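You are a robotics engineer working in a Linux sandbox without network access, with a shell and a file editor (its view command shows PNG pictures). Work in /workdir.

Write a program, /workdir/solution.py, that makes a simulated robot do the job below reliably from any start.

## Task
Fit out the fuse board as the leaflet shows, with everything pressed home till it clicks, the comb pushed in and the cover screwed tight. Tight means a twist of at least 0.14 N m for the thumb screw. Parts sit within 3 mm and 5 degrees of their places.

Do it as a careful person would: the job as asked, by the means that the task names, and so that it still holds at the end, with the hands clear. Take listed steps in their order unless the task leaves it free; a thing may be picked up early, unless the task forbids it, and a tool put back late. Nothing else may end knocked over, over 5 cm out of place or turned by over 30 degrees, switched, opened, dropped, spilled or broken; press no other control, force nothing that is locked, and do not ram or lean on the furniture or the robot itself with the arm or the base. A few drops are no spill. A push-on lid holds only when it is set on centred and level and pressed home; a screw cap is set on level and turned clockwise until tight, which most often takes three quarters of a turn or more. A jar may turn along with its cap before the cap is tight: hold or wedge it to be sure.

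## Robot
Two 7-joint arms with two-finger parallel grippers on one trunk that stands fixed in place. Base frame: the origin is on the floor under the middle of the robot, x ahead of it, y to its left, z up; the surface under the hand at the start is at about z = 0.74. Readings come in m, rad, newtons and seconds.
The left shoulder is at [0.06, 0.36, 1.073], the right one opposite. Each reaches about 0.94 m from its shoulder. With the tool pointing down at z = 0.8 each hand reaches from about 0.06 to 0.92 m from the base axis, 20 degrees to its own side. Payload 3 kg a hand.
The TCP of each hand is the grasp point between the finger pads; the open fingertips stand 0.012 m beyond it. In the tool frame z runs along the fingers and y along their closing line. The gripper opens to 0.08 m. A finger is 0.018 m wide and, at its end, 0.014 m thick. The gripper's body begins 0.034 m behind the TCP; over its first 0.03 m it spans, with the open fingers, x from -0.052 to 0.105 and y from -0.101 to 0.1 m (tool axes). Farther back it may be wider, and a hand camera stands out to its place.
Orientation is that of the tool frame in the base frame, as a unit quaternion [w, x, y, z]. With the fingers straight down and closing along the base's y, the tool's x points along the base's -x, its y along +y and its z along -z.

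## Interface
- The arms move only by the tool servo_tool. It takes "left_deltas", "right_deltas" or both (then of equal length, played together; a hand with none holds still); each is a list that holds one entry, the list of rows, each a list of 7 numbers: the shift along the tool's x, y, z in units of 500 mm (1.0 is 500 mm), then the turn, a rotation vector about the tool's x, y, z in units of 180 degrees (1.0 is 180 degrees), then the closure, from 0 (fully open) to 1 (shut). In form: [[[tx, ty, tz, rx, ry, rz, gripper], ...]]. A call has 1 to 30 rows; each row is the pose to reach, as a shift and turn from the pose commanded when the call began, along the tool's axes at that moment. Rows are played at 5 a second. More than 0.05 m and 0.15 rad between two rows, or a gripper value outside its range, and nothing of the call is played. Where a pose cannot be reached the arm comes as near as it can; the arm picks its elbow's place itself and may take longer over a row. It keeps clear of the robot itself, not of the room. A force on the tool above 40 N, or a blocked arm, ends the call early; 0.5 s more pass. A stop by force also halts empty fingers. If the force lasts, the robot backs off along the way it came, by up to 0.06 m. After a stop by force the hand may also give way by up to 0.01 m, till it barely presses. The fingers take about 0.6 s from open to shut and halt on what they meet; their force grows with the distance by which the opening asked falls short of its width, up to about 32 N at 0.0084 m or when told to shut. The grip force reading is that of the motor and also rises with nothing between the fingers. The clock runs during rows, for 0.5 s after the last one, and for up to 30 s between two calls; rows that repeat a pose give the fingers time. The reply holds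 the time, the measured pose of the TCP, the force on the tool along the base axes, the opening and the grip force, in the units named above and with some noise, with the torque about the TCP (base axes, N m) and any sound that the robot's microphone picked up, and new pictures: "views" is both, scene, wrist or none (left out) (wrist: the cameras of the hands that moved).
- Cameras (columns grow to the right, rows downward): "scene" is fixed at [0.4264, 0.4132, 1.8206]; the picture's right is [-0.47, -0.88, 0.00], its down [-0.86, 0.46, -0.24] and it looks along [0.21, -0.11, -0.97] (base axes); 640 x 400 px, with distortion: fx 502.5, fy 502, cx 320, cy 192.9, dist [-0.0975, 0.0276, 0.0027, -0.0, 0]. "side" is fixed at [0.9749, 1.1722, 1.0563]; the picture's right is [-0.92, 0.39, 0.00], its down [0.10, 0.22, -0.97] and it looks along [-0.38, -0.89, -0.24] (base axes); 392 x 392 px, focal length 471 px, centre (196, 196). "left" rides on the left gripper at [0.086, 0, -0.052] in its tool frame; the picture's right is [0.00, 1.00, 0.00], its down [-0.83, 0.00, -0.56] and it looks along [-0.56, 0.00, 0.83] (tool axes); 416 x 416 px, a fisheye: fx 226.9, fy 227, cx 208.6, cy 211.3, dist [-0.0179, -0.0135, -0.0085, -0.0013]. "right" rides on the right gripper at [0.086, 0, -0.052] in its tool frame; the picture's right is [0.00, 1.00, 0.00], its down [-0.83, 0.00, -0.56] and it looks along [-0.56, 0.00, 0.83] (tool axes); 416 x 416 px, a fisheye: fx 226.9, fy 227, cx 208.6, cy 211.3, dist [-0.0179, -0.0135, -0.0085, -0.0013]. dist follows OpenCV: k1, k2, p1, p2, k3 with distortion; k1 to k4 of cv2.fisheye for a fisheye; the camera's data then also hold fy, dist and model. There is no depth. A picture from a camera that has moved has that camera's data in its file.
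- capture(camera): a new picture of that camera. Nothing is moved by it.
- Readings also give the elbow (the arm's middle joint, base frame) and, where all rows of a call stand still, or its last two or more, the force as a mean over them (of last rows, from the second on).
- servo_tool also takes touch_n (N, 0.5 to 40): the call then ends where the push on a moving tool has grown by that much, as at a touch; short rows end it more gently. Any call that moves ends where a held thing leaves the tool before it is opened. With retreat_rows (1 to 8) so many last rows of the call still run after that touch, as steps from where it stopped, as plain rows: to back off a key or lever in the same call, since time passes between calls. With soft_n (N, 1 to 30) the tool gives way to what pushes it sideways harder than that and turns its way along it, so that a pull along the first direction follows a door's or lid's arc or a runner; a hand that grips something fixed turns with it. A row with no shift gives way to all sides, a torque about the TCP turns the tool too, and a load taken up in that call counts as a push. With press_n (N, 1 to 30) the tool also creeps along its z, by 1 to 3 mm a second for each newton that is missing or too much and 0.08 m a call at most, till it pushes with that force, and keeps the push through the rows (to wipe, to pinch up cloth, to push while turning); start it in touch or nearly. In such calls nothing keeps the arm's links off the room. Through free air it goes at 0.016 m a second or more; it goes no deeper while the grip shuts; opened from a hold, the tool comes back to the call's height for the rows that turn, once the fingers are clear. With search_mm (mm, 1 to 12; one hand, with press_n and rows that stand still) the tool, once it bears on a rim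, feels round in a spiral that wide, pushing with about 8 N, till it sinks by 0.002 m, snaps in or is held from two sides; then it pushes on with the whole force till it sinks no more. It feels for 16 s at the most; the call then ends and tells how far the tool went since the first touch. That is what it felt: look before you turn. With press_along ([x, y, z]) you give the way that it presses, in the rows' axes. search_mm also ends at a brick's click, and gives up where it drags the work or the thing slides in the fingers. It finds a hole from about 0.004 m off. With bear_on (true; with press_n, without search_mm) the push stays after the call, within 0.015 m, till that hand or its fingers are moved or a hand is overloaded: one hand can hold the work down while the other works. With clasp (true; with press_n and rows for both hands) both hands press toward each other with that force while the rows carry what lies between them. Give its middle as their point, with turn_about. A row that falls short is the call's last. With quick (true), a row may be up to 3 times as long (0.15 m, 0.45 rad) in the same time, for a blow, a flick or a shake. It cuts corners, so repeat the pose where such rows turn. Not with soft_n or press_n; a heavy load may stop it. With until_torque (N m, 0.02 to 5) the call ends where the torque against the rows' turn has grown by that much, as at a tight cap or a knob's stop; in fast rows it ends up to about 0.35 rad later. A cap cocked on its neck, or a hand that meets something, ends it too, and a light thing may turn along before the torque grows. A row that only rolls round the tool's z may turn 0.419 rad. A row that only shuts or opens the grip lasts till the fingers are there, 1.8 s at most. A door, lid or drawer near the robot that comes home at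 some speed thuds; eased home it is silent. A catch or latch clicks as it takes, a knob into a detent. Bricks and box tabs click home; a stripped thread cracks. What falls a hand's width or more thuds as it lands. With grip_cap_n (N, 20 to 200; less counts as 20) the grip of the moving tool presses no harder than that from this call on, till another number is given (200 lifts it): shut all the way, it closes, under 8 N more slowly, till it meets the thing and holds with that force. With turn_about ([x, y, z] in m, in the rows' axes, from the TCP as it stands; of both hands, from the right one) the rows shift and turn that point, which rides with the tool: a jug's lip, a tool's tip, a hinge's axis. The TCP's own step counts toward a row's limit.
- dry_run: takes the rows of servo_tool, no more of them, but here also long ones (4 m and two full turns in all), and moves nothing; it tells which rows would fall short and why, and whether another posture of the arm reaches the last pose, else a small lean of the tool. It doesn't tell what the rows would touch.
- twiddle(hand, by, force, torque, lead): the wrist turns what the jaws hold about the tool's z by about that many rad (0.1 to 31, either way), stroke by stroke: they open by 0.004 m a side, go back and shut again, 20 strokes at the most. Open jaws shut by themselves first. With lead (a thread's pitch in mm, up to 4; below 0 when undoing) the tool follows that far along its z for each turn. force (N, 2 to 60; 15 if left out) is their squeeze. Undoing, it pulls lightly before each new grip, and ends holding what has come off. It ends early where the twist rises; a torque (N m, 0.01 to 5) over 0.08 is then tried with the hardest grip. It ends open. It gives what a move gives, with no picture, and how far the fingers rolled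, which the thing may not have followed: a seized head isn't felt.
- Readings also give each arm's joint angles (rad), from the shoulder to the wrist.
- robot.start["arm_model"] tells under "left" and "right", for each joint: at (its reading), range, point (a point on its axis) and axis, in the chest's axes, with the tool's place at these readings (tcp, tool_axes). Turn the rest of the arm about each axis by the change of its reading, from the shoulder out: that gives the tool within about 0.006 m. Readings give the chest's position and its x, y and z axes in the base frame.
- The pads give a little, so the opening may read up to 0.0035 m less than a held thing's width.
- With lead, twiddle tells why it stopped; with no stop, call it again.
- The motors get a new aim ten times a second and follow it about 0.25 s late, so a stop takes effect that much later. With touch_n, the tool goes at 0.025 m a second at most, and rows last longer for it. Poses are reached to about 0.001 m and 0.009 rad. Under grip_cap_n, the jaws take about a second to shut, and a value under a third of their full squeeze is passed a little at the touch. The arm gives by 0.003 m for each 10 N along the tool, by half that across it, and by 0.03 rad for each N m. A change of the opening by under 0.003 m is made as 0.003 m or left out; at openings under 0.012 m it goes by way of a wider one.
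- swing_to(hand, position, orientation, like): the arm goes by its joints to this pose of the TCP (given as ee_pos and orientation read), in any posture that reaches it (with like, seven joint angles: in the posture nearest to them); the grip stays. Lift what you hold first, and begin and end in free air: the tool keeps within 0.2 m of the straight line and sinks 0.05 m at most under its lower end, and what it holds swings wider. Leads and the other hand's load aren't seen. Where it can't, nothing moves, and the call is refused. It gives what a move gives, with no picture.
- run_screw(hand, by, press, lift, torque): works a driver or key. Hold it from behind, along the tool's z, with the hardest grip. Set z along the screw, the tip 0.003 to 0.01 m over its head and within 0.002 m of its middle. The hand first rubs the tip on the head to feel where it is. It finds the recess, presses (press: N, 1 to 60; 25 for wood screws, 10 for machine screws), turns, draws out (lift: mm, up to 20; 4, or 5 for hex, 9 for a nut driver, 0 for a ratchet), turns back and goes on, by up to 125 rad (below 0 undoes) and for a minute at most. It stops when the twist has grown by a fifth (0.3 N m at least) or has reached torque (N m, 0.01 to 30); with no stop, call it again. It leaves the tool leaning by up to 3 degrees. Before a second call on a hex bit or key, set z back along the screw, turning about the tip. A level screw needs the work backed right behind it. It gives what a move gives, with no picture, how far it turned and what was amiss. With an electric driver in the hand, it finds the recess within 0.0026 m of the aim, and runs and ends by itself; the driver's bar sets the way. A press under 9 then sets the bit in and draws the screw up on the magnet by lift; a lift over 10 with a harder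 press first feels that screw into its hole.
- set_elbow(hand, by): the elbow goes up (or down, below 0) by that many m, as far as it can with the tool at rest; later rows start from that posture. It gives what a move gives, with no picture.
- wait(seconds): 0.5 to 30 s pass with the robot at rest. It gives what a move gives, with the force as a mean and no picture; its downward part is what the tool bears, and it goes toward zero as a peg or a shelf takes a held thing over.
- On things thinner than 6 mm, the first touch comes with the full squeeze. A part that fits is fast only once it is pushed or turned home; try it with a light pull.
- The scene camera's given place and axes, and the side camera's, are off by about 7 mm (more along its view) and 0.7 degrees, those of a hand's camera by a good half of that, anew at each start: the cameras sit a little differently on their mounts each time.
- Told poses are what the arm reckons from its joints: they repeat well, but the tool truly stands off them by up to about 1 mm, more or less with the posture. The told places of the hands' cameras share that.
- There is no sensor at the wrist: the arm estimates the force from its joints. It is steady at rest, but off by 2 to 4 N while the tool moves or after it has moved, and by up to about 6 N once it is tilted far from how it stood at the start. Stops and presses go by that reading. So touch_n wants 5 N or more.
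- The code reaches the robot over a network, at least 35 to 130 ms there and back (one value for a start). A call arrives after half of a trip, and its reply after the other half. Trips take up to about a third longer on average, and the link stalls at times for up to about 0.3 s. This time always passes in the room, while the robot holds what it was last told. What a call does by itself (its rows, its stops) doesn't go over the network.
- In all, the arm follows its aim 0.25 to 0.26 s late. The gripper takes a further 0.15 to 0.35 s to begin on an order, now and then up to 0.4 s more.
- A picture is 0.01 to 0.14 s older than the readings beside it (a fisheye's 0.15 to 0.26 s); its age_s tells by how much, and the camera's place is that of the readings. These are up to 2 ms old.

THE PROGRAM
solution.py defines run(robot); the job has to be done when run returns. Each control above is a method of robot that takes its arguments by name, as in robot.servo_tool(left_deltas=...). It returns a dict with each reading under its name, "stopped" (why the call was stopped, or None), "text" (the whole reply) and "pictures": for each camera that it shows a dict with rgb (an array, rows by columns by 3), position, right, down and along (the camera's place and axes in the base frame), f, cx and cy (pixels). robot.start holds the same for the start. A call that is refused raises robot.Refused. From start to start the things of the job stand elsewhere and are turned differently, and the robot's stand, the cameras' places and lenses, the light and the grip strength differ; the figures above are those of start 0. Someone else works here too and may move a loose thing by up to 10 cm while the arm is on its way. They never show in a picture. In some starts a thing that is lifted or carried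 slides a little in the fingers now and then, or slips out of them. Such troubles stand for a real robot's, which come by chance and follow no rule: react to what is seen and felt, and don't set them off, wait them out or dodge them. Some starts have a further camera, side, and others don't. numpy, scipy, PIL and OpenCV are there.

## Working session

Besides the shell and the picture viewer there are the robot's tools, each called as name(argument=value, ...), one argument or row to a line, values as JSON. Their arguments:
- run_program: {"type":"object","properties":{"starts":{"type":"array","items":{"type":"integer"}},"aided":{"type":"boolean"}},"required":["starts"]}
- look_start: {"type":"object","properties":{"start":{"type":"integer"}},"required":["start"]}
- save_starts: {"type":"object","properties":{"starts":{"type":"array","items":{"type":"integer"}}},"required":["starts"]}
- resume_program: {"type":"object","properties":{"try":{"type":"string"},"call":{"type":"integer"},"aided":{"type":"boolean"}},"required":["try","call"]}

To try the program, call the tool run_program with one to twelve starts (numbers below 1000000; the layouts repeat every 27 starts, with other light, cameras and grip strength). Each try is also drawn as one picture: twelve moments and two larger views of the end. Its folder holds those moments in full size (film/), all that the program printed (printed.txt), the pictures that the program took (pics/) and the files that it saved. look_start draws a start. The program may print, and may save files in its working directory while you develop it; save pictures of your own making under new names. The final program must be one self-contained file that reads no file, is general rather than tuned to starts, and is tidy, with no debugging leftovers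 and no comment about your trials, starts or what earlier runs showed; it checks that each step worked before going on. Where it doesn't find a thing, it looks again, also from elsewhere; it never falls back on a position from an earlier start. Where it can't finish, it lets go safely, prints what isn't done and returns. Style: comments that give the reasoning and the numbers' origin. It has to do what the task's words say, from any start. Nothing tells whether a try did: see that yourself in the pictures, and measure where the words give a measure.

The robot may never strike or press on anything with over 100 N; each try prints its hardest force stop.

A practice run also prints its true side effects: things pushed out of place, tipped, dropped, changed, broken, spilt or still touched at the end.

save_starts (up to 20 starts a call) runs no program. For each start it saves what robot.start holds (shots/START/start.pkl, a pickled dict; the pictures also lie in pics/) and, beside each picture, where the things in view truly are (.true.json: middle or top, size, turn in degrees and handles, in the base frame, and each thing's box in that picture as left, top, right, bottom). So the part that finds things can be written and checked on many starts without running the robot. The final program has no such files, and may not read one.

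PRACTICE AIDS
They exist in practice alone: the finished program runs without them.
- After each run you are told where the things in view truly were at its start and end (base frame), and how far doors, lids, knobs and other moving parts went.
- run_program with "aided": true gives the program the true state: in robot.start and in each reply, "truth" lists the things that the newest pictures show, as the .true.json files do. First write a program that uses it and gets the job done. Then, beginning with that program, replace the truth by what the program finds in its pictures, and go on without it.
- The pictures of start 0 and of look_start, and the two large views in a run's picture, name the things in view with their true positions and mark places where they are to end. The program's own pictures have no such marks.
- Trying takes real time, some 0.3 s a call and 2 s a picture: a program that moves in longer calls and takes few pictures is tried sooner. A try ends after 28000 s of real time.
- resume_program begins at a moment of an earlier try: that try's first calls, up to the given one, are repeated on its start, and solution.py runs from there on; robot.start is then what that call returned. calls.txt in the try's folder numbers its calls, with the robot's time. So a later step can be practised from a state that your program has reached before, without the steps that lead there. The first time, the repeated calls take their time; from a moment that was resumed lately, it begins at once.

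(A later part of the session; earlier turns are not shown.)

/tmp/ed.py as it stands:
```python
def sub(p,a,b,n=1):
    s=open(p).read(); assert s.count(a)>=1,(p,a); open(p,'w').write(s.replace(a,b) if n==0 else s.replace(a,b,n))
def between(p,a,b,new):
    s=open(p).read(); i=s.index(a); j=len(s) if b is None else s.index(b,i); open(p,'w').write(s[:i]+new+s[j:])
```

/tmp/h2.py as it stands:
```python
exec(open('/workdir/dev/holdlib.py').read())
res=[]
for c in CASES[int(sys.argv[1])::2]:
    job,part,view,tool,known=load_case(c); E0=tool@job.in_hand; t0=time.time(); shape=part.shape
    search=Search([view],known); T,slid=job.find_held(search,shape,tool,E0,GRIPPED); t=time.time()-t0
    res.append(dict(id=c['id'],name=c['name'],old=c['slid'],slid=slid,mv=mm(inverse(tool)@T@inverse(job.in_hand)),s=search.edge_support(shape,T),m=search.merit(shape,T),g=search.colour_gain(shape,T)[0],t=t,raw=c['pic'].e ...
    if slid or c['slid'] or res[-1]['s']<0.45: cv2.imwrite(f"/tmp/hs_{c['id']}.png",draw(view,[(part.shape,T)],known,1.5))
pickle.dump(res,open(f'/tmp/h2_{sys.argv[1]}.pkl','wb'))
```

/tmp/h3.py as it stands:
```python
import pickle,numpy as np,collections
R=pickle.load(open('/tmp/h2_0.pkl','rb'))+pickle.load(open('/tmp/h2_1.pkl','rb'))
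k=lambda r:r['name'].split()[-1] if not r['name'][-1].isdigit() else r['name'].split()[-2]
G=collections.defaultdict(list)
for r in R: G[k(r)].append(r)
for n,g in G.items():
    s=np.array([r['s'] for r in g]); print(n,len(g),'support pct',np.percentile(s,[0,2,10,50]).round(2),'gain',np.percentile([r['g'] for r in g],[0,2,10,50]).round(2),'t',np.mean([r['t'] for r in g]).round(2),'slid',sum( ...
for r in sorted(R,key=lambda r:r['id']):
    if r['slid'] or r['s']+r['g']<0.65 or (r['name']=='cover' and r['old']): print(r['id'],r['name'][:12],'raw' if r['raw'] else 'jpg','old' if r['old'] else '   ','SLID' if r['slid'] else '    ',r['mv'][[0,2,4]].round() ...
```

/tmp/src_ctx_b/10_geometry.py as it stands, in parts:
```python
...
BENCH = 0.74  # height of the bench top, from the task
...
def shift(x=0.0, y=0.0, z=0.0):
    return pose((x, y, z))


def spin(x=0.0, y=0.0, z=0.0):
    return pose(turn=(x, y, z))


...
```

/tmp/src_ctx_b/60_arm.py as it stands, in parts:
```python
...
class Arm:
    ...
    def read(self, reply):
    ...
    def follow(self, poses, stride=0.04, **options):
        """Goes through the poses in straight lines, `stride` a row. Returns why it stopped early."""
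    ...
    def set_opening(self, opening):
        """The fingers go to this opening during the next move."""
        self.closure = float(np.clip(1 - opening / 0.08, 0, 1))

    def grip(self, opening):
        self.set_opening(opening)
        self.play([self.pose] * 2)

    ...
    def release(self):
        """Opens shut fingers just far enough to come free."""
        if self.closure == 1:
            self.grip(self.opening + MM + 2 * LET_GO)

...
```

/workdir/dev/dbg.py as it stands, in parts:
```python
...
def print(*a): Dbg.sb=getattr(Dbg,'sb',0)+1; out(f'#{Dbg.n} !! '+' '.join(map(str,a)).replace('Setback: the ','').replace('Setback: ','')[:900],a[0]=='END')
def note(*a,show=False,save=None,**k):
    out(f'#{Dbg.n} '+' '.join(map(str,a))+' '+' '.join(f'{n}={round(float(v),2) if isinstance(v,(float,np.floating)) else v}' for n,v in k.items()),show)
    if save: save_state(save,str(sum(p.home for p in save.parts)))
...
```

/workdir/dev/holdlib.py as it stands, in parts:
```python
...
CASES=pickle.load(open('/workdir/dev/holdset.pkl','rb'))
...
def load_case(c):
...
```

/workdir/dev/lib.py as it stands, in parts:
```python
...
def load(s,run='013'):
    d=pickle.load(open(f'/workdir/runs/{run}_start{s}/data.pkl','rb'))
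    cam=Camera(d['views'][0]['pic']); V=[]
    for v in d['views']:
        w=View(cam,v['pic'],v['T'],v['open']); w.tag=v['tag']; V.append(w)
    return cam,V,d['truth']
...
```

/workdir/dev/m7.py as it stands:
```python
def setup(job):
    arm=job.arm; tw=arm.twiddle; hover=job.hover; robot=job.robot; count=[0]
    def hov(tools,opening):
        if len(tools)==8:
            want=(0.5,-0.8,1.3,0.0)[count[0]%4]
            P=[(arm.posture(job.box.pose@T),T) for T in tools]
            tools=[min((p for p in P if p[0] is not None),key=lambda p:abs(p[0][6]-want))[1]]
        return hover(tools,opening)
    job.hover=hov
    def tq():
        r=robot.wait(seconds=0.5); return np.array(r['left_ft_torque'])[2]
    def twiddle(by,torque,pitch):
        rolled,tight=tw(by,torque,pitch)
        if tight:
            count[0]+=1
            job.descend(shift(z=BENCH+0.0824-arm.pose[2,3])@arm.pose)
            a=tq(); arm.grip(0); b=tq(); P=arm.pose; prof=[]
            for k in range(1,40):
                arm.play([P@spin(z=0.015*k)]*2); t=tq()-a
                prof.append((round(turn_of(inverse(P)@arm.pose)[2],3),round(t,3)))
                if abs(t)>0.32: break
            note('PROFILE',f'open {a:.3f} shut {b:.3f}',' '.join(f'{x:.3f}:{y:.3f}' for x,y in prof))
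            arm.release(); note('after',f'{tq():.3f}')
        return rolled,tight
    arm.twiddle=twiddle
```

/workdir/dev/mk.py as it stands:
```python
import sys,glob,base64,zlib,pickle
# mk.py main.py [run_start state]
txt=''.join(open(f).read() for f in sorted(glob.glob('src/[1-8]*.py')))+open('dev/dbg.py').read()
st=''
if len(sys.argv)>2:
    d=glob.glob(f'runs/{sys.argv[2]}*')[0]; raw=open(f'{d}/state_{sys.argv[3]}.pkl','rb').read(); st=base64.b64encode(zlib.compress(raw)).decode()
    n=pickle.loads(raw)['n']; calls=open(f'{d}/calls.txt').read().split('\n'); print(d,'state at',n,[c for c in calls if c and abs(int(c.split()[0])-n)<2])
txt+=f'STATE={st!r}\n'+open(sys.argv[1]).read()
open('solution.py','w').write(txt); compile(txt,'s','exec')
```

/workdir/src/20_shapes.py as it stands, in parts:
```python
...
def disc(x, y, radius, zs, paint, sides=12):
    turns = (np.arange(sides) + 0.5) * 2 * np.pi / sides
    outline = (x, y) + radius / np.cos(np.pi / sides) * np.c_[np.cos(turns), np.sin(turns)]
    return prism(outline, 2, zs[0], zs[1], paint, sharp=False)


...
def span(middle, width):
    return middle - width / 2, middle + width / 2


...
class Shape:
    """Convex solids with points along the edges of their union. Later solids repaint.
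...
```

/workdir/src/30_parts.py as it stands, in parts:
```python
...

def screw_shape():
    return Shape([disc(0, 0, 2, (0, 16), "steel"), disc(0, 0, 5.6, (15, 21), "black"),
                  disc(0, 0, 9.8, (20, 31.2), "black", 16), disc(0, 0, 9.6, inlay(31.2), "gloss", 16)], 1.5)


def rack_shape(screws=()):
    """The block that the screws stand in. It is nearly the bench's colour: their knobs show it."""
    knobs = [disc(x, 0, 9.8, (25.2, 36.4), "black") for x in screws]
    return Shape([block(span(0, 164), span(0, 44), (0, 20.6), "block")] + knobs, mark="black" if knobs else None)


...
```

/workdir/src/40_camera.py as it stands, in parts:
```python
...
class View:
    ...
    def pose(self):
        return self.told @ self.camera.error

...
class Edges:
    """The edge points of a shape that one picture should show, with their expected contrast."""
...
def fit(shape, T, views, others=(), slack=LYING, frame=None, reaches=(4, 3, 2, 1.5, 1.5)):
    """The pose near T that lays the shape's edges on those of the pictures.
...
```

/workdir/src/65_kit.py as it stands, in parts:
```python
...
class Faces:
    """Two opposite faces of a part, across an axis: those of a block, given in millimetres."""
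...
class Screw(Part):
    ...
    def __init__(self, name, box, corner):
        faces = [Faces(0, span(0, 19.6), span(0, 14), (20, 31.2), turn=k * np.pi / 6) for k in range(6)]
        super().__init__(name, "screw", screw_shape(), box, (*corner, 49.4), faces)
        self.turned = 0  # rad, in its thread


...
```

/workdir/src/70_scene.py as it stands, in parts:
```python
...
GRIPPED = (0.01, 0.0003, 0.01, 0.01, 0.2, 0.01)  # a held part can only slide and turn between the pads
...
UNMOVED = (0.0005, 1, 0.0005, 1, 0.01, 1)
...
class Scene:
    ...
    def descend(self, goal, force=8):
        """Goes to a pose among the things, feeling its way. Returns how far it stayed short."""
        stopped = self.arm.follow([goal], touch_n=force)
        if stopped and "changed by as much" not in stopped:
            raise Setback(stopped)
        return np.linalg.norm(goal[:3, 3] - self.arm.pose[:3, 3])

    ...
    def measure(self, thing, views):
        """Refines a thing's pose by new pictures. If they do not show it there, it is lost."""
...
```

View /tmp/v.png

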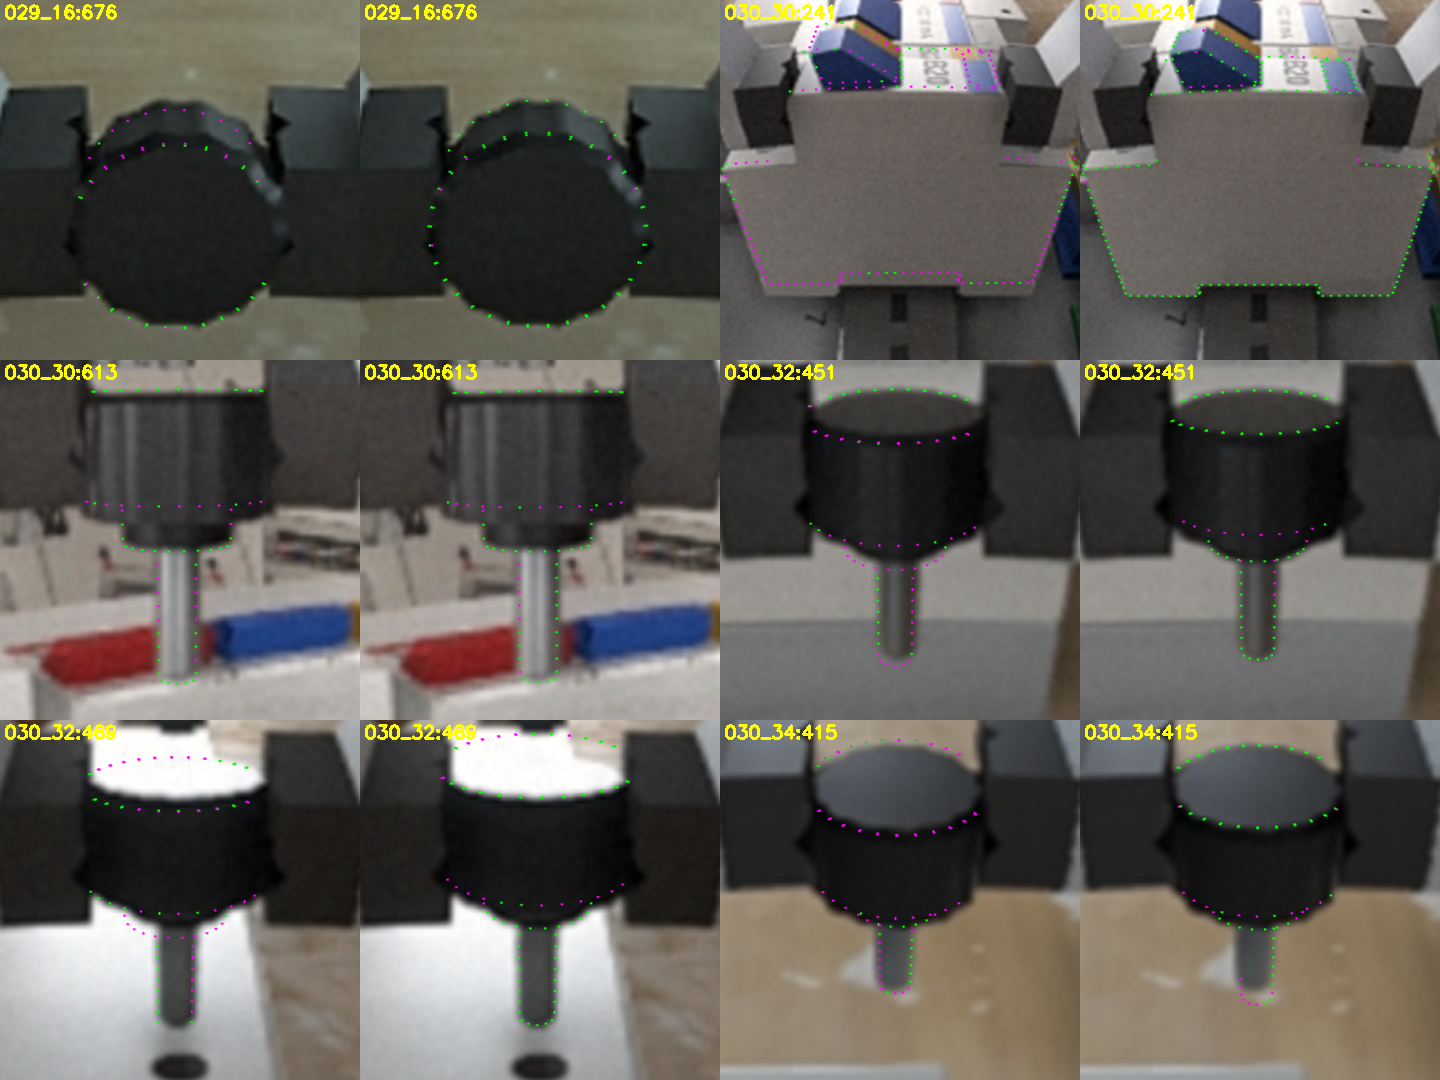

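```bash
cd /workdir; cat > /tmp/s3.py <<'E'
exec(open('/workdir/dev/holdlib.py').read())
C=[c for c in CASES if c['name'].startswith('thumb') and c['pic'].endswith('png') and c['k']<2 and c['grasp'][2,3]>0.02 and not c['id'].startswith(('030_27:45','030_27:46','030_32:5'))]
C2=[c for c in CASES if c['name'].startswith('thumb') and c['pic'].endswith('png') and c['k']<1 and c['grasp'][2,3]<0.02][::8]
D=[]
for c in C[::2]+C2:
    job,part,view,tool,known=load_case(c); D.append((view,tool,tool@job.in_hand))
print(len(D))
P=dict(R=9.8,zb=19.5,zs=30.4,rt=9.0,zt=31.2,rc=5.6,zc=15,rs=2,z0=0.3)
def mk(P): return Shape([disc(0,0,P['rs'],(P['z0'],P['zc']+1),'steel'),disc(0,0,P['rc'],(P['zc'],P['zb']+1),'black'),disc(0,0,P['R'],(P['zb'],P['zs']),'black',16),disc(0,0,P['rt'],(P['zs']-1,P['zt']),'gloss',16)],1.5)
def score(P):
    s=mk(P); tot=[]
    for view,tool,E0 in D:
        T=fit(s,E0,[view],[],np.minimum(GRIPPED,UNMOVED),tool,(3,2,1.5))
        o,w,_=Edges(view,s,T,[]).measure(T,2); tot.append((w*np.exp(-o**2)).mean())
    return np.mean(tot)
best=score(P); print(best)
for step in (0.5,0.25,0.12):
    for k in P:
        for sg in (-1,1):
            while True:
                Q=dict(P); Q[k]=round(Q[k]+sg*step,2); v=score(Q)
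                if v<=best+1e-4: break
                P,best=Q,v
    print(round(best,3),P,flush=True)
E
OMP_NUM_THREADS=1 timeout 560 python /tmp/s3.py
```

```text
54
0.4627616560423543
0.53 {'R': 10.3, 'zb': 19.0, 'zs': 29.9, 'rt': 8.5, 'zt': 31.2, 'rc': 5.6, 'zc': 15.5, 'rs': 2.5, 'z0': 1.3}
0.581 {'R': 10.05, 'zb': 18.75, 'zs': 30.15, 'rt': 8.75, 'zt': 31.2, 'rc': 5.6, 'zc': 15.5, 'rs': 2.5, 'z0': 1.55}
0.588 {'R': 9.93, 'zb': 18.75, 'zs': 30.03, 'rt': 8.63, 'zt': 31.2, 'rc': 5.48, 'zc': 15.5, 'rs': 2.5, 'z0': 1.55}
```

```bash
cd /workdir; python3 - <<'E'
import json,glob
for f in sorted(glob.glob('shots/[0-3]/pics/*.true.json'))[:6]:
    j=json.load(open(f)); L=j if isinstance(j,list) else j.get('things',j)
    for t in L:
        if 'screw' in str(t.get('name','')): print(t); break
E
sed -i "s/^P=dict.*/P=dict(R=9.9,zb=18.8,zs=30.0,rt=8.6,zt=31.2,rc=5.5,zc=15.5,rs=2.3,z0=1.5,r0=1.4,z00=0.2)/; s/Shape(\[disc(0,0,P\['rs'\]/Shape([disc(0,0,P['r0'],(P['z00'],3),'steel'),disc(0,0,P['rs']/; s/for step in (0.5,0.25,0.12)/for step in (0.3,0.15)/" /tmp/s3.py;  OMP_NUM_THREADS=1 timeout 560 python /tmp/s3.py
```

```text
54
0.5847206758353232
0.589 {'R': 9.9, 'zb': 18.8, 'zs': 30.3, 'rt': 8.6, 'zt': 31.2, 'rc': 5.5, 'zc': 15.5, 'rs': 2.3, 'z0': 1.5, 'r0': 1.4, 'z00': -0.7}
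0.595 {'R': 9.9, 'zb': 18.8, 'zs': 30.15, 'rt': 8.6, 'zt': 31.35, 'rc': 5.5, 'zc': 15.5, 'rs': 2.45, 'z0': 1.5, 'r0': 1.4, 'z00': -0.7}
```

```bash
cd /workdir; python3 - <<'E'
exec(open('/tmp/ed.py').read())
p='src/30_parts.py'
between(p,"def screw_shape():","def rack_shape",'''def screw_shape():
    return Shape([disc(0, 0, 1.2, (0, 2), "steel", 6), disc(0, 0, 2.4, (1.5, 16), "steel"), disc(0, 0, 5.5, (15.5, 20), "black"),
                  disc(0, 0, 9.9, (18.8, 30.1), "black", 16), disc(0, 0, 8.6, (29, 31.2), "gloss", 16)], 1.5)


''')
sub('src/65_kit.py',"Faces(0, span(0, 19.6), span(0, 14), (20, 31.2), turn","Faces(0, span(0, 19.8), span(0, 14), (18.8, 30.4), turn")
sub('/tmp/h2.py',"for c in CASES[int(sys.argv[1])::2]:","for c in [c for c in CASES if re.search((sys.argv+[''])[2],c['name'])][int(sys.argv[1])::2]:")
E
export OMP_NUM_THREADS=1 OPENBLAS_NUM_THREADS=1; (python /tmp/h2.py 0 thumb & python /tmp/h2.py 1 thumb; wait); python /tmp/h3.py | cut -c1-110; python3 - <<'E'
import pickle,numpy as np
R=pickle.load(open('/tmp/h2_0.pkl','rb'))+pickle.load(open('/tmp/h2_1.pkl','rb'))
M=np.array([r['mv'] for r in R if not r['slid']]); print(M.mean(0).round(2),M.std(0).round(2))
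E
```

```text
screw 207 support pct [0.14 0.32 0.49 0.64] gain [-0.11  0.16  0.31  0.59] t 0.44 slid 4 old 9
029_13:761 thumb screw  raw     SLID [  2.  -0. -19.] s0.58 g0.34
029_16:678 thumb screw  raw     SLID [ 3. -2.  1.] s0.70 g0.55
030_27:456 thumb screw  raw old SLID [ 6. 10. -7.] s0.57 g0.84
030_27:459 thumb screw  raw     SLID [  6.  10. -10.] s0.56 g0.79
030_27:461 thumb screw  raw          [ 0.  0. -0.] s0.14 g0.08
030_30:613 thumb screw  raw          [ 0.  0. -0.] s0.68 g-0.11
[ 0.18 -0.06 -0.12  0.03  0.07  0.01] [0.77 0.18 0.63 0.13 0.91 0.13]
```

```bash
cd /workdir; python dev/mk.py dev/m7.py 030_start29 16; grep -n "STATE 16" -B3 -A3 runs/030_start29/log.txt | cut -c1-140
```

```text
runs/030_start29 state at 358 ['357 643.6 s servo_tool', '358 644.6 s servo_tool', '359 646.5 s servo_tool']
615-   358 servo l t645  p[612.  189.  847.1] f[1.1 0.2 0.5] o49.8 j[ 0.3 -0.3 -2.1] 
616-#358 twist j=[-0.   0.5  0.3  2.1 -0.3  0.6 -2.1] want=[ 0.3  0.4 -0.   2.1 -0.   0.6 -2.2]
617-#358 HOME blanking plug 12 
618:#358 STATE 16 real=618.56
619-#358 twist j=[-0.   0.5  0.3  2.1 -0.3  0.6 -2.1] want=[ 0.3  0.4 -0.   2.1 -0.   0.6 -2.2]
620-#358 slide step=[-20.  20.   0.   0.   0.   0.] room=-1.34
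621-   359 servo l t646  p[699.1 243.5 846.2] f[1.  0.2 1.1] o56.0 j[ 0.3 -0.2 -2.2] 
```

resume_program(
  try="030_start29",
  call=358,
)

```text
start 29: the program ran to its end; ended at 1761 s after 409 calls; force stops 0; side effects: none; picture: runs/031_start29/film.png
truly, at the start (base frame, m): fuse board box middle [0.702, 0.245, 0.771], turned -147.0 degrees; comb busbar middle [0.552, 0.341, 0.748], turned -115.0 degrees; cable entry plate middle [0.599, 0.477, 0.753], turned -134.0 degrees; cable entry plate middle [0.661, 0.425, 0.753], turned -134.0 degrees; fuse board cover middle [0.927, 0.495, 0.763], turned -134.0 degrees; red main switch middle [0.567, -0.027, 0.778], turned -141.0 degrees; blue residual current switch middle [0.611, 0.059, 0.778], turned -159.0 degrees; yellow twenty-five amp breaker middle [0.399, 0.071, 0.778], turned -136.0 degrees; blue twenty amp breaker middle [0.51, 0.177, 0.778], turned -145.0 degrees; grey sixteen amp breaker middle [0.361, 0.016, 0.778], turned -136.0 degrees; grey sixteen amp breaker middle [0.486, 0.123, 0.778], turned -129.0 degrees; red ten amp breaker middle [0.435, 0.09, 0.778], turned -140.0 degrees; green six amp breaker middle [0.46, -0.074, 0.778], turned -160.0 degrees; blue neutral bar middle [0.427, 0.248, 0.752], turned -143.0 degrees; green earth bar middle [0.309, 0.172, 0.752], turned -142.0 degrees; blanking plug middle [0.659, 0.499, 0.748], turned -135.0 degrees
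truly, at the end (base frame, m): fuse board box middle [0.676, 0.261, 0.771], turned -147.0 degrees; comb busbar middle [0.648, 0.291, 0.774], turned -147.0 degrees; cable entry plate middle [0.685, 0.155, 0.761], turned 33.0 degrees; cable entry plate middle [0.769, 0.21, 0.761], turned -147.0 degrees; fuse board cover middle [0.677, 0.261, 0.797], turned -147.0 degrees; red main switch middle [0.751, 0.309, 0.785], turned -147.0 degrees; blue residual current switch middle [0.721, 0.29, 0.785], turned -147.0 degrees; yellow twenty-five amp breaker middle [0.699, 0.276, 0.785], turned -147.0 degrees; blue twenty amp breaker middle [0.684, 0.266, 0.785], turned -147.0 degrees; grey sixteen amp breaker middle [0.669, 0.256, 0.785], turned -147.0 degrees; grey sixteen amp breaker middle [0.654, 0.247, 0.785], turned -147.0 degrees; red ten amp breaker middle [0.639, 0.237, 0.785], turned -147.0 degrees; green six amp breaker middle [0.624, 0.227, 0.785], turned -147.0 degrees; blue neutral bar middle [0.756, 0.234, 0.756], turned -147.0 degrees; green earth bar middle [0.669, 0.177, 0.756], turned -147.0 degrees; blanking plug middle [0.595, 0.207, 0.808], turned 33.0 degrees
#767 !! END [] real 1981 setbacks 0
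```

```bash
cd /workdir; grep -E "PROFILE|twidd|after|!!|lowered|felt|confirm" runs/031_start29/log.txt | sed 's/by=25 torque=0.2 lead=0.7//; s/stopped: the twist at the wrist//' | cut -c1-700
```

```text
#383 lowered proud=10.6 entry=[ 0.  -0.   4.2  0.   0.   0. ] at=[-0.1  0.2 10.6 -0.2 -0.4  0.3]
#386 felt proud=0.2 at=[ 0.4  0.4  0.2 -0.1 -0.2  0.3]
#390 confirm thumb screw 1 offset=[-0.7  0.3  4.2  0.   0.  -1.3]
   392 twidd l t768  p[823.7 255.1 827.1] f[ 0.3 -0.2  1.5] o30.0 j[ 0.5 -0.5 -3.3] ['fingers rolled: 19.897', 'strokes: 7']
   394 twidd l t828  p[823.6 255.4 824.1] f[ 1.4 -0.2  2.1] o31.0 j[ 0.5 -0.5 -3.3] ['fingers rolled: 15.708', 'strokes: 6']
   396 twidd l t860  p[823.3 255.3 822.2] f[ 1.5 -0.8  1.6] o30.8 j[ 0.2 -0.2 -1.4] ['fingers rolled: 1.937', 'strokes: 4', ' rose to the torque asked for']
#456 PROFILE open -0.020 shut 0.000 0.003:0.040 0.031:0.060 0.047:0.060 0.062:0.060 0.069:0.050 0.092:0.090 0.110:0.030 0.118:0.280 0.130:0.300 0.153:0.140 0.162:0.170 0.182:0.090 0.197:0.290 0.213:0.140 0.220:0.190 0.239:0.230 0.254:0.250 0.272:0.170 0.284:0.280 0.299:0.130 0.318:0.040 0.325:0.140 0.352:0.040 0.361:0.200 0.373:0.240 0.390:0.230 0.408:0.240 0.418:0.400 
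#458 after 0.280 
#473 lowered proud=-0.51 entry=[-0.   0.   4.2 -0.  -0.  60. ] at=[ 0.1 -0.3 -0.5  0.1  0.1 60.1]
#477 confirm thumb screw 2 offset=[-0.2 -0.7  4.2 -0.  -0.   0.6]
   479 twidd l t1026  p[534.2 266.5 826.3] f[ 0.4 -2.7  1.8] o30.0 j[ 0.8 -0.7 -3.6] ['fingers rolled: 19.024', 'strokes: 7']
   481 twidd l t1086  p[534.1 265.6 824.1] f[ 0.8 -0.7  2. ] o31.0 j[ 0.8 -0.7 -3.5] ['fingers rolled: 15.533', 'strokes: 6']
   483 twidd l t1112  p[533.1 266.2 822.6] f[ 3.  -2.2  0.6] o31.0 j[ 0.7 -0.6 -2.7] ['fingers rolled: 2.566', 'strokes: 3', ' rose to the torque asked for']
#565 PROFILE open -0.020 shut -0.080 0.014:-0.020 0.032:0.020 0.042:0.000 0.058:0.020 0.078:0.190 0.087:0.080 0.105:0.150 0.121:0.010 0.139:0.140 0.147:0.140 0.161:0.220 0.182:0.130 0.198:0.040 0.206:0.140 0.228:0.140 0.237:0.050 0.257:0.060 0.275:0.110 0.281:0.240 0.298:0.140 0.314:0.060 0.333:0.130 0.343:0.130 0.364:0.190 0.372:0.260 0.388:0.190 0.403:0.160 0.420:0.250 0.435:0.170 0.451:0.100 0.470:0.160 0.476:0.190 0.495:0.120 0.512:-0.150 0.523:-0.020 0.538:0.010 0.559:0.060 0.566:0.010 0.589:0.140 
#567 after 0.050 
#582 lowered proud=0.09 entry=[ -0.    0.    4.2   0.   -0.  120. ] at=[  0.4  -0.    0.1   0.4   0.4 119.8]
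#586 confirm thumb screw 3 offset=[ 0.5 -0.2  4.2 -0.   0.   0. ]
   588 twidd l t1306  p[622.6 126.5 828.1] f[ 1.2 -1.8  1.7] o30.8 j[ 0.8 -0.8 -3.4] ['fingers rolled: 20.595', 'strokes: 7']
   590 twidd l t1367  p[621.6 127.4 824.8] f[ 0.7 -0.9  1.5] o31.0 j[ 0.8 -0.8 -3.4] ['fingers rolled: 15.708', 'strokes: 6']
   592 twidd l t1399  p[621.3 126.4 823.2] f[ 1.2 -1.4  2.3] o30.8 j[ 0.4 -0.4 -1.2] ['fingers rolled: 1.518', 'strokes: 4', ' rose to the torque asked for']
#674 PROFILE open 0.100 shut 0.130 0.016:0.050 0.023:0.080 0.050:-0.070 0.056:-0.030 0.078:0.140 0.088:0.130 0.106:0.170 0.120:0.070 0.137:0.000 0.143:-0.060 0.168:0.090 0.178:0.100 0.198:0.080 0.211:0.020 0.224:0.210 0.240:0.050 0.256:0.120 0.269:-0.100 0.285:-0.270 0.302:-0.050 0.310:0.040 0.334:0.110 0.344:0.050 0.356:0.110 0.377:0.040 0.388:0.190 0.404:0.160 0.421:0.050 0.435:0.120 0.450:-0.020 0.468:-0.070 0.474:-0.020 0.498:0.110 0.512:0.040 0.521:0.100 0.542:0.080 0.559:0.070 0.566:0.100 0.585:0.020 
#676 after 0.070 
#691 lowered proud=0.77 entry=[  0.   -0.    4.2   0.    0.  180. ] at=[  0.    0.1   0.8  -0.3  -0.2 179.8]
#695 confirm thumb screw 4 offset=[-1.2 -0.   4.2 -0.   0.  -1.4]
   697 twidd l t1593  p[730.6 393.  827.3] f[ 1.2 -1.   3.1] o31.0 j[ 0.7 -0.6 -3.4] ['fingers rolled: 19.199', 'strokes: 7']
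   699 twidd l t1654  p[730.5 393.1 825. ] f[ 0.8 -0.7  1.2] o30.8 j[ 0.7 -0.6 -3.4] ['fingers rolled: 15.708', 'strokes: 6']
   701 twidd l t1687  p[730.6 392.9 822.1] f[1.3 0.6 1.2] o30.8 j[ 0.4 -0.4 -2.3] ['fingers rolled: 2.356', 'strokes: 4', ' rose to the torque asked for']
#763 PROFILE open 0.140 shut 0.140 0.015:-0.010 0.032:-0.100 0.042:-0.070 0.058:0.010 0.077:-0.230 0.089:-0.290 0.106:-0.200 0.120:-0.250 0.136:-0.220 0.147:-0.320 0.165:-0.050 0.183:0.070 0.192:0.020 0.210:0.160 0.231:0.140 0.236:0.080 0.253:0.020 0.271:0.020 0.287:0.200 0.295:0.210 0.317:0.110 0.328:0.100 0.344:0.100 0.366:0.140 0.372:0.170 0.386:0.120 0.408:0.120 0.418:0.100 0.436:0.330 
#765 after 0.330 
#767 !! END [] real 1981 setbacks 0
```

```bash
cd /workdir; ls shots/0 shots/0/pics | head -20; grep -l -i screw shots/*/pics/*.true.json shots/*/*.true.json 2>/dev/null | head -3; f=$(grep -l -i screw shots/*/pics/*.true.json | head -1); python3 - "$f" <<'E'
import json,sys
j=json.load(open(sys.argv[1])); print(type(j), list(j)[:5] if isinstance(j,dict) else len(j))
s=json.dumps(j); import re
for m in list(re.finditer('screw',s))[:3]: print(s[max(0,m.start()-30):m.start()+330]); print()
E
```

```text
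shots/0:
pics
start.pkl

shots/0/pics:
000_left.json
000_left.png
000_left.true.json
000_right.json
000_right.png
000_right.true.json
000_scene.json
000_scene.png
000_scene.true.json
000_side.json
000_side.png
000_side.true.jsonTraceback (most recent call last):
  File "<stdin>", line 2, in <module>
FileNotFoundError: [Errno 2] No such file or directory: ''
```

```bash
cd /workdir; python3 - <<'E'
import json,glob,collections
c=collections.Counter()
for f in glob.glob('shots/*/pics/*.true.json')+glob.glob('runs/*/pics/*.true.json')[:3000]+glob.glob('start0/pics/*.true.json'):
    j=json.load(open(f)); L=j if isinstance(j,list) else next(v for v in j.values() if isinstance(v,list))
    for t in L: c[t.get('name',t.get('thing'))]+=1
print(c); print(json.dumps(j)[:700])
E
grep -l -i "thumb" runs/*/printed.txt | head; ls runs | head -40 | tr '\n' ' '
```

```text
Counter({'cable entry plate': 320, 'grey sixteen amp breaker': 320, 'fuse board box': 160, 'comb busbar': 160, 'fuse board cover': 160, 'red main switch': 160, 'blue residual current switch': 160, 'yellow twenty-five amp breaker': 160, 'blue twenty amp breaker': 160, 'red ten amp breaker': 160, 'green six amp breaker': 160, 'blue neutral bar': 160, 'green earth bar': 160, 'blanking plug': 160})
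{"time_s": 0.0, "things": [{"name": "fuse board box", "centre": [0.695, 0.261, 0.771], "size": [0.26, 0.19, 0.062], "yaw": -138.0, "tilt": 0, "foot_top_z": [0.74, 0.802], "box": [34, 178, 167, 294]}, {"name": "comb busbar", "centre": [0.531, 0.303, 0.748], "size": [0.124, 0.02, 0.016], "yaw": -139.0, "tilt": 0, "foot_top_z": [0.74, 0.756], "box": [67, 148, 125, 204]}, {"name": "cable entry plate", "centre": [0.626, 0.44, 0.753], "size": [0.064, 0.011, 0.026], "yaw": -147.0, "tilt": 0, "foot_top_z": [0.74, 0.766], "box": [156, 207, 183, 241]}, {"name": "cable entry plate", "centre": [0.651, 0.403, 0.753], "size": [0.064, 0.011, 0.026], "yaw": -135.0, "tilt": 0, "foot_top_z": [0.74, 0.766], "b
runs/020_start2/printed.txt
runs/021_start2/printed.txt
runs/023_start6/printed.txt
runs/029_start13/printed.txt
runs/029_start16/printed.txt
runs/030_start30/printed.txt
runs/030_start32/printed.txt
003_start3 004_start0 005_start0 006_start0 007_start0 008_start0 009_start0 010_start0 010_start1 010_start2 010_start3 010_start4 010_start5 011_start0 011_start1 011_start3 011_start5 011_start6 011_start7 012_start0 013_start0 013_start1 013_start11 013_start13 013_start16 013_start17 013_start2 013_start21 013_start3 013_start4 013_start5 013_start8 014_start2 015_start2 016_start2 017_start2 018_start2 019_start2 020_start2 021_start2 
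```

```bash
cd /workdir; cat > dev/m7.py <<'E'
def setup(job):
    arm=job.arm; tw=arm.twiddle; robot=job.robot; count=[0]
    def truth(tag):
        r=robot.capture(camera='left'); L=[t for t in r.get('truth',[]) if 'screw' in t['name']]
        L.sort(key=lambda t:np.linalg.norm(np.array(t.get('centre',t.get('top')))[:2]-arm.pose[:2,3]))
        note('TRUE',tag,L[:1] or [t['name'] for t in r.get('truth',[])], [t['yaw'] for t in r.get('truth',[]) if 'box' in t['name']])
    def level(): job.descend(shift(z=BENCH+0.0824-arm.pose[2,3])@arm.pose)
    def stroke(by,read=False):
        arm.grip(0); P=arm.pose
        if read:
            ts=[]
            for k in range(1,11):
                r=robot.servo_tool(left_deltas=[[[0,0,0,0,0,by/10/np.pi,1.0]]*2]); arm.read(r); ts.append(r['left_ft_torque'][2])
            note('TQ shut',np.round(ts,2).tolist(),f"mean {np.mean(ts[2:]):.3f} grip {r['left_finger_force']}")
        else: arm.follow([P@spin(z=by)])
        arm.release(); arm.follow([P])
        if read:
            ts=[]
            for k in range(1,9):
                r=robot.servo_tool(left_deltas=[[[0,0,0,0,0,by/10/np.pi,arm.closure]]*2]); arm.read(r); ts.append(r['left_ft_torque'][2])
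            note('TQ open',np.round(ts,2).tolist(),f'mean {np.mean(ts):.3f}'); arm.follow([P])
        truth(f'stroke {by}')
    def raw(**k):
        r=robot.twiddle(hand='left',lead=0.7,**k); arm.read(r); arm.set_opening(arm.opening); truth(str(k)); return r
    def twiddle(by,torque,pitch):
        count[0]+=1; truth('start')
        if count[0]==1:
            for _ in range(4):
                r=raw(by=25,torque=0.2); level()
                if r['stopped'] and 'rose' in r['stopped']: break
            stroke(0.5); stroke(0.5); stroke(1.0,True); stroke(1.0)
            raw(by=3,torque=0.3,force=60); level(); raw(by=3,torque=0.5,force=60)
        else:
            tot=0
            while tot<33: tot+=raw(by=min(25,34-tot),torque=0.2)['fingers rolled']; level()
            for F in (4,4,8,8,15,15,24): raw(by=2,force=F); level()
            stroke(0.5); stroke(1.0,True); raw(by=3,torque=0.2)
            raise KeyboardInterrupt
        return 38,True
    arm.twiddle=twiddle
E
python dev/mk.py dev/m7.py 030_start29 16
```

```text
runs/030_start29 state at 358 ['357 643.6 s servo_tool', '358 644.6 s servo_tool', '359 646.5 s servo_tool']
```

resume_program(
  try="030_start29",
  call=358,
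  aided=true,
)

```text
start 29: the program ran to its end; ended at 1414 s after 168 calls; force stops 0; side effects: none; picture: runs/032_start29/film.png
truly, at the start (base frame, m): fuse board box middle [0.702, 0.245, 0.771], turned -147.0 degrees; comb busbar middle [0.552, 0.341, 0.748], turned -115.0 degrees; cable entry plate middle [0.599, 0.477, 0.753], turned -134.0 degrees; cable entry plate middle [0.661, 0.425, 0.753], turned -134.0 degrees; fuse board cover middle [0.927, 0.495, 0.763], turned -134.0 degrees; red main switch middle [0.567, -0.027, 0.778], turned -141.0 degrees; blue residual current switch middle [0.611, 0.059, 0.778], turned -159.0 degrees; yellow twenty-five amp breaker middle [0.399, 0.071, 0.778], turned -136.0 degrees; blue twenty amp breaker middle [0.51, 0.177, 0.778], turned -145.0 degrees; grey sixteen amp breaker middle [0.361, 0.016, 0.778], turned -136.0 degrees; grey sixteen amp breaker middle [0.486, 0.123, 0.778], turned -129.0 degrees; red ten amp breaker middle [0.435, 0.09, 0.778], turned -140.0 degrees; green six amp breaker middle [0.46, -0.074, 0.778], turned -160.0 degrees; blue neutral bar middle [0.427, 0.248, 0.752], turned -143.0 degrees; green earth bar middle [0.309, 0.172, 0.752], turned -142.0 degrees; blanking plug middle [0.659, 0.499, 0.748], turned -135.0 degrees
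truly, at the end (base frame, m): fuse board box middle [0.68, 0.258, 0.771], turned -146.0 degrees; cable entry plate middle [0.69, 0.152, 0.761], turned 34.0 degrees; cable entry plate middle [0.773, 0.208, 0.761], turned -146.0 degrees; fuse board cover middle [0.681, 0.257, 0.797], turned -146.0 degrees; red main switch middle [0.754, 0.307, 0.785], turned -146.0 degrees; blue residual current switch middle [0.725, 0.287, 0.785], turned -146.0 degrees; yellow twenty-five amp breaker middle [0.703, 0.273, 0.785], turned -147.0 degrees; blue twenty amp breaker middle [0.688, 0.263, 0.785], turned -146.0 degrees; grey sixteen amp breaker middle [0.673, 0.253, 0.785], turned -146.0 degrees; grey sixteen amp breaker middle [0.658, 0.243, 0.785], turned -146.0 degrees; red ten amp breaker middle [0.643, 0.233, 0.785], turned -146.0 degrees; green six amp breaker middle [0.628, 0.223, 0.785], turned -146.0 degrees; blanking plug middle [0.599, 0.203, 0.808], turned 33.0 degrees; blanking plug middle [0.614, 0.213, 0.808], turned 34.0 degrees; thumb screw middle [0.858, 0.634, 0.762], turned -135.0 degrees; thumb screw middle [0.828, 0.605, 0.762], turned -135.0 degrees
#526 !! END cut OK real 843 setbacks 0
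```

```bash
cd /workdir; grep -E "TRUE|TQ|twidd|!!" runs/032_start29/log.txt | sed "s/stopped: the twist at the wrist//; s/'name': 'thumb screw', //; s/'size': \[[^]]*\], //; s/, 'box': \[[^]]*\]//; s/lead=0.7//; s/ p\[.*j\[[^]]*\]//" | cut -c1-230
```

```text
#392 TRUE start [{'centre': [0.828, 0.605, 0.762], 'yaw': -135.0, 'tilt': 0, 'foot_top_z': [0.747, 0.778]}] [-147.0] 
   393 twidd l t779  by=25 torque=0.2 ['fingers rolled: 16.755', 'strokes: 6']
#394 TRUE {'by': 25, 'torque': 0.2} [{'centre': [0.828, 0.605, 0.762], 'yaw': -135.0, 'tilt': 0, 'foot_top_z': [0.747, 0.778]}] [-147.0] 
   396 twidd l t840  by=25 torque=0.2 ['fingers rolled: 15.708', 'strokes: 6']
#397 TRUE {'by': 25, 'torque': 0.2} [{'centre': [0.828, 0.605, 0.762], 'yaw': -135.0, 'tilt': 0, 'foot_top_z': [0.747, 0.778]}] [-147.0] 
   399 twidd l t882  by=25 torque=0.2 ['fingers rolled: 4.992', 'strokes: 5', ' rose to the torque asked for']
#400 TRUE {'by': 25, 'torque': 0.2} [{'centre': [0.828, 0.605, 0.762], 'yaw': -135.0, 'tilt': 0, 'foot_top_z': [0.747, 0.778]}] [-147.0] 
#406 TRUE stroke 0.5 [{'centre': [0.828, 0.605, 0.762], 'yaw': -135.0, 'tilt': 0, 'foot_top_z': [0.747, 0.778]}] [-147.0] 
#411 TRUE stroke 0.5 [{'centre': [0.828, 0.605, 0.762], 'yaw': -135.0, 'tilt': 0, 'foot_top_z': [0.747, 0.778]}] [-147.0] 
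#422 TQ shut [0.19, 0.07, 0.17, 0.14, 0.27, 0.32, 0.21, 0.24, 0.14, 0.17] mean 0.208 grip 31.0 
#432 TQ open [0.08, 0.2, 0.15, -0.01, -0.05, 0.05, 0.11, 0.05] mean 0.073 
#434 TRUE stroke 1.0 [{'centre': [0.828, 0.605, 0.762], 'yaw': -135.0, 'tilt': 0, 'foot_top_z': [0.747, 0.778]}] [-147.0] 
#439 TRUE stroke 1.0 [{'centre': [0.828, 0.605, 0.762], 'yaw': -135.0, 'tilt': 0, 'foot_top_z': [0.747, 0.778]}] [-147.0] 
   440 twidd l t958  by=3 torque=0.3 force=60 ['fingers rolled: 3.002', 'strokes: 4']
#441 TRUE {'by': 3, 'torque': 0.3, 'force': 60} [{'centre': [0.828, 0.605, 0.762], 'yaw': -135.0, 'tilt': 0, 'foot_top_z': [0.747, 0.778]}] [-147.0] 
   443 twidd l t979  by=3 torque=0.5 force=60 ['fingers rolled: 3.002', 'strokes: 2']
#444 TRUE {'by': 3, 'torque': 0.5, 'force': 60} [{'centre': [0.828, 0.605, 0.762], 'yaw': -135.0, 'tilt': 0, 'foot_top_z': [0.747, 0.778]}] [-147.0] 
#466 TRUE start [{'centre': [0.828, 0.605, 0.762], 'yaw': -135.0, 'tilt': 0, 'foot_top_z': [0.747, 0.778]}] [-147.0] 
   467 twidd l t1079  by=25 torque=0.2 ['fingers rolled: 17.453', 'strokes: 7']
#468 TRUE {'by': 25, 'torque': 0.2} [{'centre': [0.828, 0.605, 0.762], 'yaw': -135.0, 'tilt': 0, 'foot_top_z': [0.747, 0.778]}] [-147.0] 
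   470 twidd l t1140  by=16.547 torque=0.2 ['fingers rolled: 15.533', 'strokes: 6']
#471 TRUE {'by': 16.547, 'torque': 0.2} [{'centre': [0.828, 0.605, 0.762], 'yaw': -135.0, 'tilt': 0, 'foot_top_z': [0.747, 0.778]}] [-146.0] 
   473 twidd l t1154  by=1.014000000000003 torque=0.2 ['fingers rolled: 1.012', 'strokes: 1']
#474 TRUE {'by': 1.014000000000003, 'torque': 0.2} [{'centre': [0.828, 0.605, 0.762], 'yaw': -135.0, 'tilt': 0, 'foot_top_z': [0.747, 0.778]}] [-146.0] 
   476 twidd l t1176  by=2 force=4 ['fingers rolled: 2.007', 'strokes: 2']
#477 TRUE {'by': 2, 'force': 4} [{'centre': [0.828, 0.605, 0.762], 'yaw': -135.0, 'tilt': 0, 'foot_top_z': [0.747, 0.778]}] [-146.0] 
   479 twidd l t1204  by=2 force=4 ['fingers rolled: 1.99', 'strokes: 2']
#480 TRUE {'by': 2, 'force': 4} [{'centre': [0.828, 0.605, 0.762], 'yaw': -135.0, 'tilt': 0, 'foot_top_z': [0.747, 0.778]}] [-146.0] 
   482 twidd l t1233  by=2 force=8 ['fingers rolled: 2.007', 'strokes: 4']
#483 TRUE {'by': 2, 'force': 8} [{'centre': [0.828, 0.605, 0.762], 'yaw': -135.0, 'tilt': 0, 'foot_top_z': [0.747, 0.778]}] [-146.0] 
   485 twidd l t1268  by=2 force=8 ['fingers rolled: 2.007', 'strokes: 5']
#486 TRUE {'by': 2, 'force': 8} [{'centre': [0.828, 0.605, 0.762], 'yaw': -135.0, 'tilt': 0, 'foot_top_z': [0.747, 0.778]}] [-146.0] 
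   488 twidd l t1305  by=2 force=15 ['fingers rolled: 2.007', 'strokes: 4']
#489 TRUE {'by': 2, 'force': 15} [{'centre': [0.828, 0.605, 0.762], 'yaw': -135.0, 'tilt': 0, 'foot_top_z': [0.747, 0.778]}] [-146.0] 
   491 twidd l t1324  by=2 force=15 ['fingers rolled: 0.262', 'strokes: 3', 'stopped: it turns too hard, or the strokes slip, at about 0.38 N m']
#492 TRUE {'by': 2, 'force': 15} [{'centre': [0.828, 0.605, 0.762], 'yaw': -135.0, 'tilt': 0, 'foot_top_z': [0.747, 0.778]}] [-146.0] 
   494 twidd l t1362  by=2 force=24 ['fingers rolled: 2.007', 'strokes: 4']
#495 TRUE {'by': 2, 'force': 24} [{'centre': [0.828, 0.605, 0.762], 'yaw': -135.0, 'tilt': 0, 'foot_top_z': [0.747, 0.778]}] [-146.0] 
#501 TRUE stroke 0.5 [{'centre': [0.828, 0.605, 0.762], 'yaw': -135.0, 'tilt': 0, 'foot_top_z': [0.747, 0.778]}] [-146.0] 
#512 TQ shut [0.2, 0.21, 0.34, 0.25, 0.14, 0.14, 0.22, 0.24, 0.37, -0.01] mean 0.211 grip 31.5 
#522 TQ open [0.01, 0.2, 0.01, 0.06, 0.24, 0.06, 0.04, 0.08] mean 0.087 
#524 TRUE stroke 1.0 [{'centre': [0.828, 0.605, 0.762], 'yaw': -135.0, 'tilt': 0, 'foot_top_z': [0.747, 0.778]}] [-146.0] 
   525 twidd l t1414  by=3 torque=0.2 ['fingers rolled: 0.035', 'strokes: 2', ' rose to the torque asked for']
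#526 TRUE {'by': 3, 'torque': 0.2} [{'centre': [0.828, 0.605, 0.762], 'yaw': -135.0, 'tilt': 0, 'foot_top_z': [0.747, 0.778]}] [-146.0] 
#526 !! END cut OK real 843 setbacks 0
```

```bash
cd /workdir; python3 - <<'E'
exec(open('/tmp/ed.py').read())
p='dev/m7.py'
sub(p,"    def truth(tag):","""    S=job.parts[16:20]; P=sorted((s.pose for s in S),key=lambda T:-T[1,3])
    for s,T in zip(S,[P[1],P[0],P[2],P[3]]): s.pose=T
    easiest=job.easiest; job.easiest=lambda alike: easiest(alike[:1])
    def truth(tag):""")
between(p,"        if count[0]==1:","        return 38,True","""        tot=0
        while tot<33: tot+=raw(by=min(25,34-tot),torque=0.2)['fingers rolled']; level()
        for F in (15,15,15,15,15,15): raw(by=0.8,force=F,torque=0.2); level()
        for _ in range(4): stroke(0.5)
        stroke(1.0,True); stroke(1.0); raw(by=3,torque=0.2); level(); raw(by=3,torque=0.4,force=60)
        raise KeyboardInterrupt
""")
E
python dev/mk.py dev/m7.py 030_start29 16
```

```text
runs/030_start29 state at 358 ['357 643.6 s servo_tool', '358 644.6 s servo_tool', '359 646.5 s servo_tool']
```

resume_program(
  try="030_start29",
  call=358,
  aided=true,
)

```text
start 29: the program ran to its end; ended at 1026 s after 112 calls; force stops 0; side effects: none; picture: runs/033_start29/film.png
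truly, at the start (base frame, m): fuse board box middle [0.702, 0.245, 0.771], turned -147.0 degrees; comb busbar middle [0.552, 0.341, 0.748], turned -115.0 degrees; cable entry plate middle [0.599, 0.477, 0.753], turned -134.0 degrees; cable entry plate middle [0.661, 0.425, 0.753], turned -134.0 degrees; fuse board cover middle [0.927, 0.495, 0.763], turned -134.0 degrees; red main switch middle [0.567, -0.027, 0.778], turned -141.0 degrees; blue residual current switch middle [0.611, 0.059, 0.778], turned -159.0 degrees; yellow twenty-five amp breaker middle [0.399, 0.071, 0.778], turned -136.0 degrees; blue twenty amp breaker middle [0.51, 0.177, 0.778], turned -145.0 degrees; grey sixteen amp breaker middle [0.361, 0.016, 0.778], turned -136.0 degrees; grey sixteen amp breaker middle [0.486, 0.123, 0.778], turned -129.0 degrees; red ten amp breaker middle [0.435, 0.09, 0.778], turned -140.0 degrees; green six amp breaker middle [0.46, -0.074, 0.778], turned -160.0 degrees; blue neutral bar middle [0.427, 0.248, 0.752], turned -143.0 degrees; green earth bar middle [0.309, 0.172, 0.752], turned -142.0 degrees; blanking plug middle [0.659, 0.499, 0.748], turned -135.0 degrees
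truly, at the end (base frame, m): fuse board box middle [0.68, 0.261, 0.771], turned -147.0 degrees; cable entry plate middle [0.688, 0.156, 0.761], turned 33.0 degrees; cable entry plate middle [0.772, 0.21, 0.761], turned -147.0 degrees; fuse board cover middle [0.68, 0.261, 0.797], turned -147.0 degrees; red main switch middle [0.755, 0.309, 0.785], turned -147.0 degrees; blue residual current switch middle [0.725, 0.29, 0.785], turned -147.0 degrees; yellow twenty-five amp breaker middle [0.703, 0.276, 0.785], turned -148.0 degrees; blue twenty amp breaker middle [0.688, 0.266, 0.785], turned -148.0 degrees; grey sixteen amp breaker middle [0.673, 0.257, 0.785], turned -148.0 degrees; grey sixteen amp breaker middle [0.658, 0.247, 0.785], turned -147.0 degrees; red ten amp breaker middle [0.643, 0.238, 0.785], turned -147.0 degrees; green six amp breaker middle [0.628, 0.228, 0.785], turned -148.0 degrees; blanking plug middle [0.598, 0.208, 0.808], turned 32.0 degrees; blanking plug middle [0.613, 0.218, 0.808], turned 33.0 degrees; thumb screw middle [0.858, 0.635, 0.762], turned -135.0 degrees; thumb screw middle [0.824, 0.255, 0.805], turned 46.0 degrees
#470 !! END cut OK real 380 setbacks 0
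```

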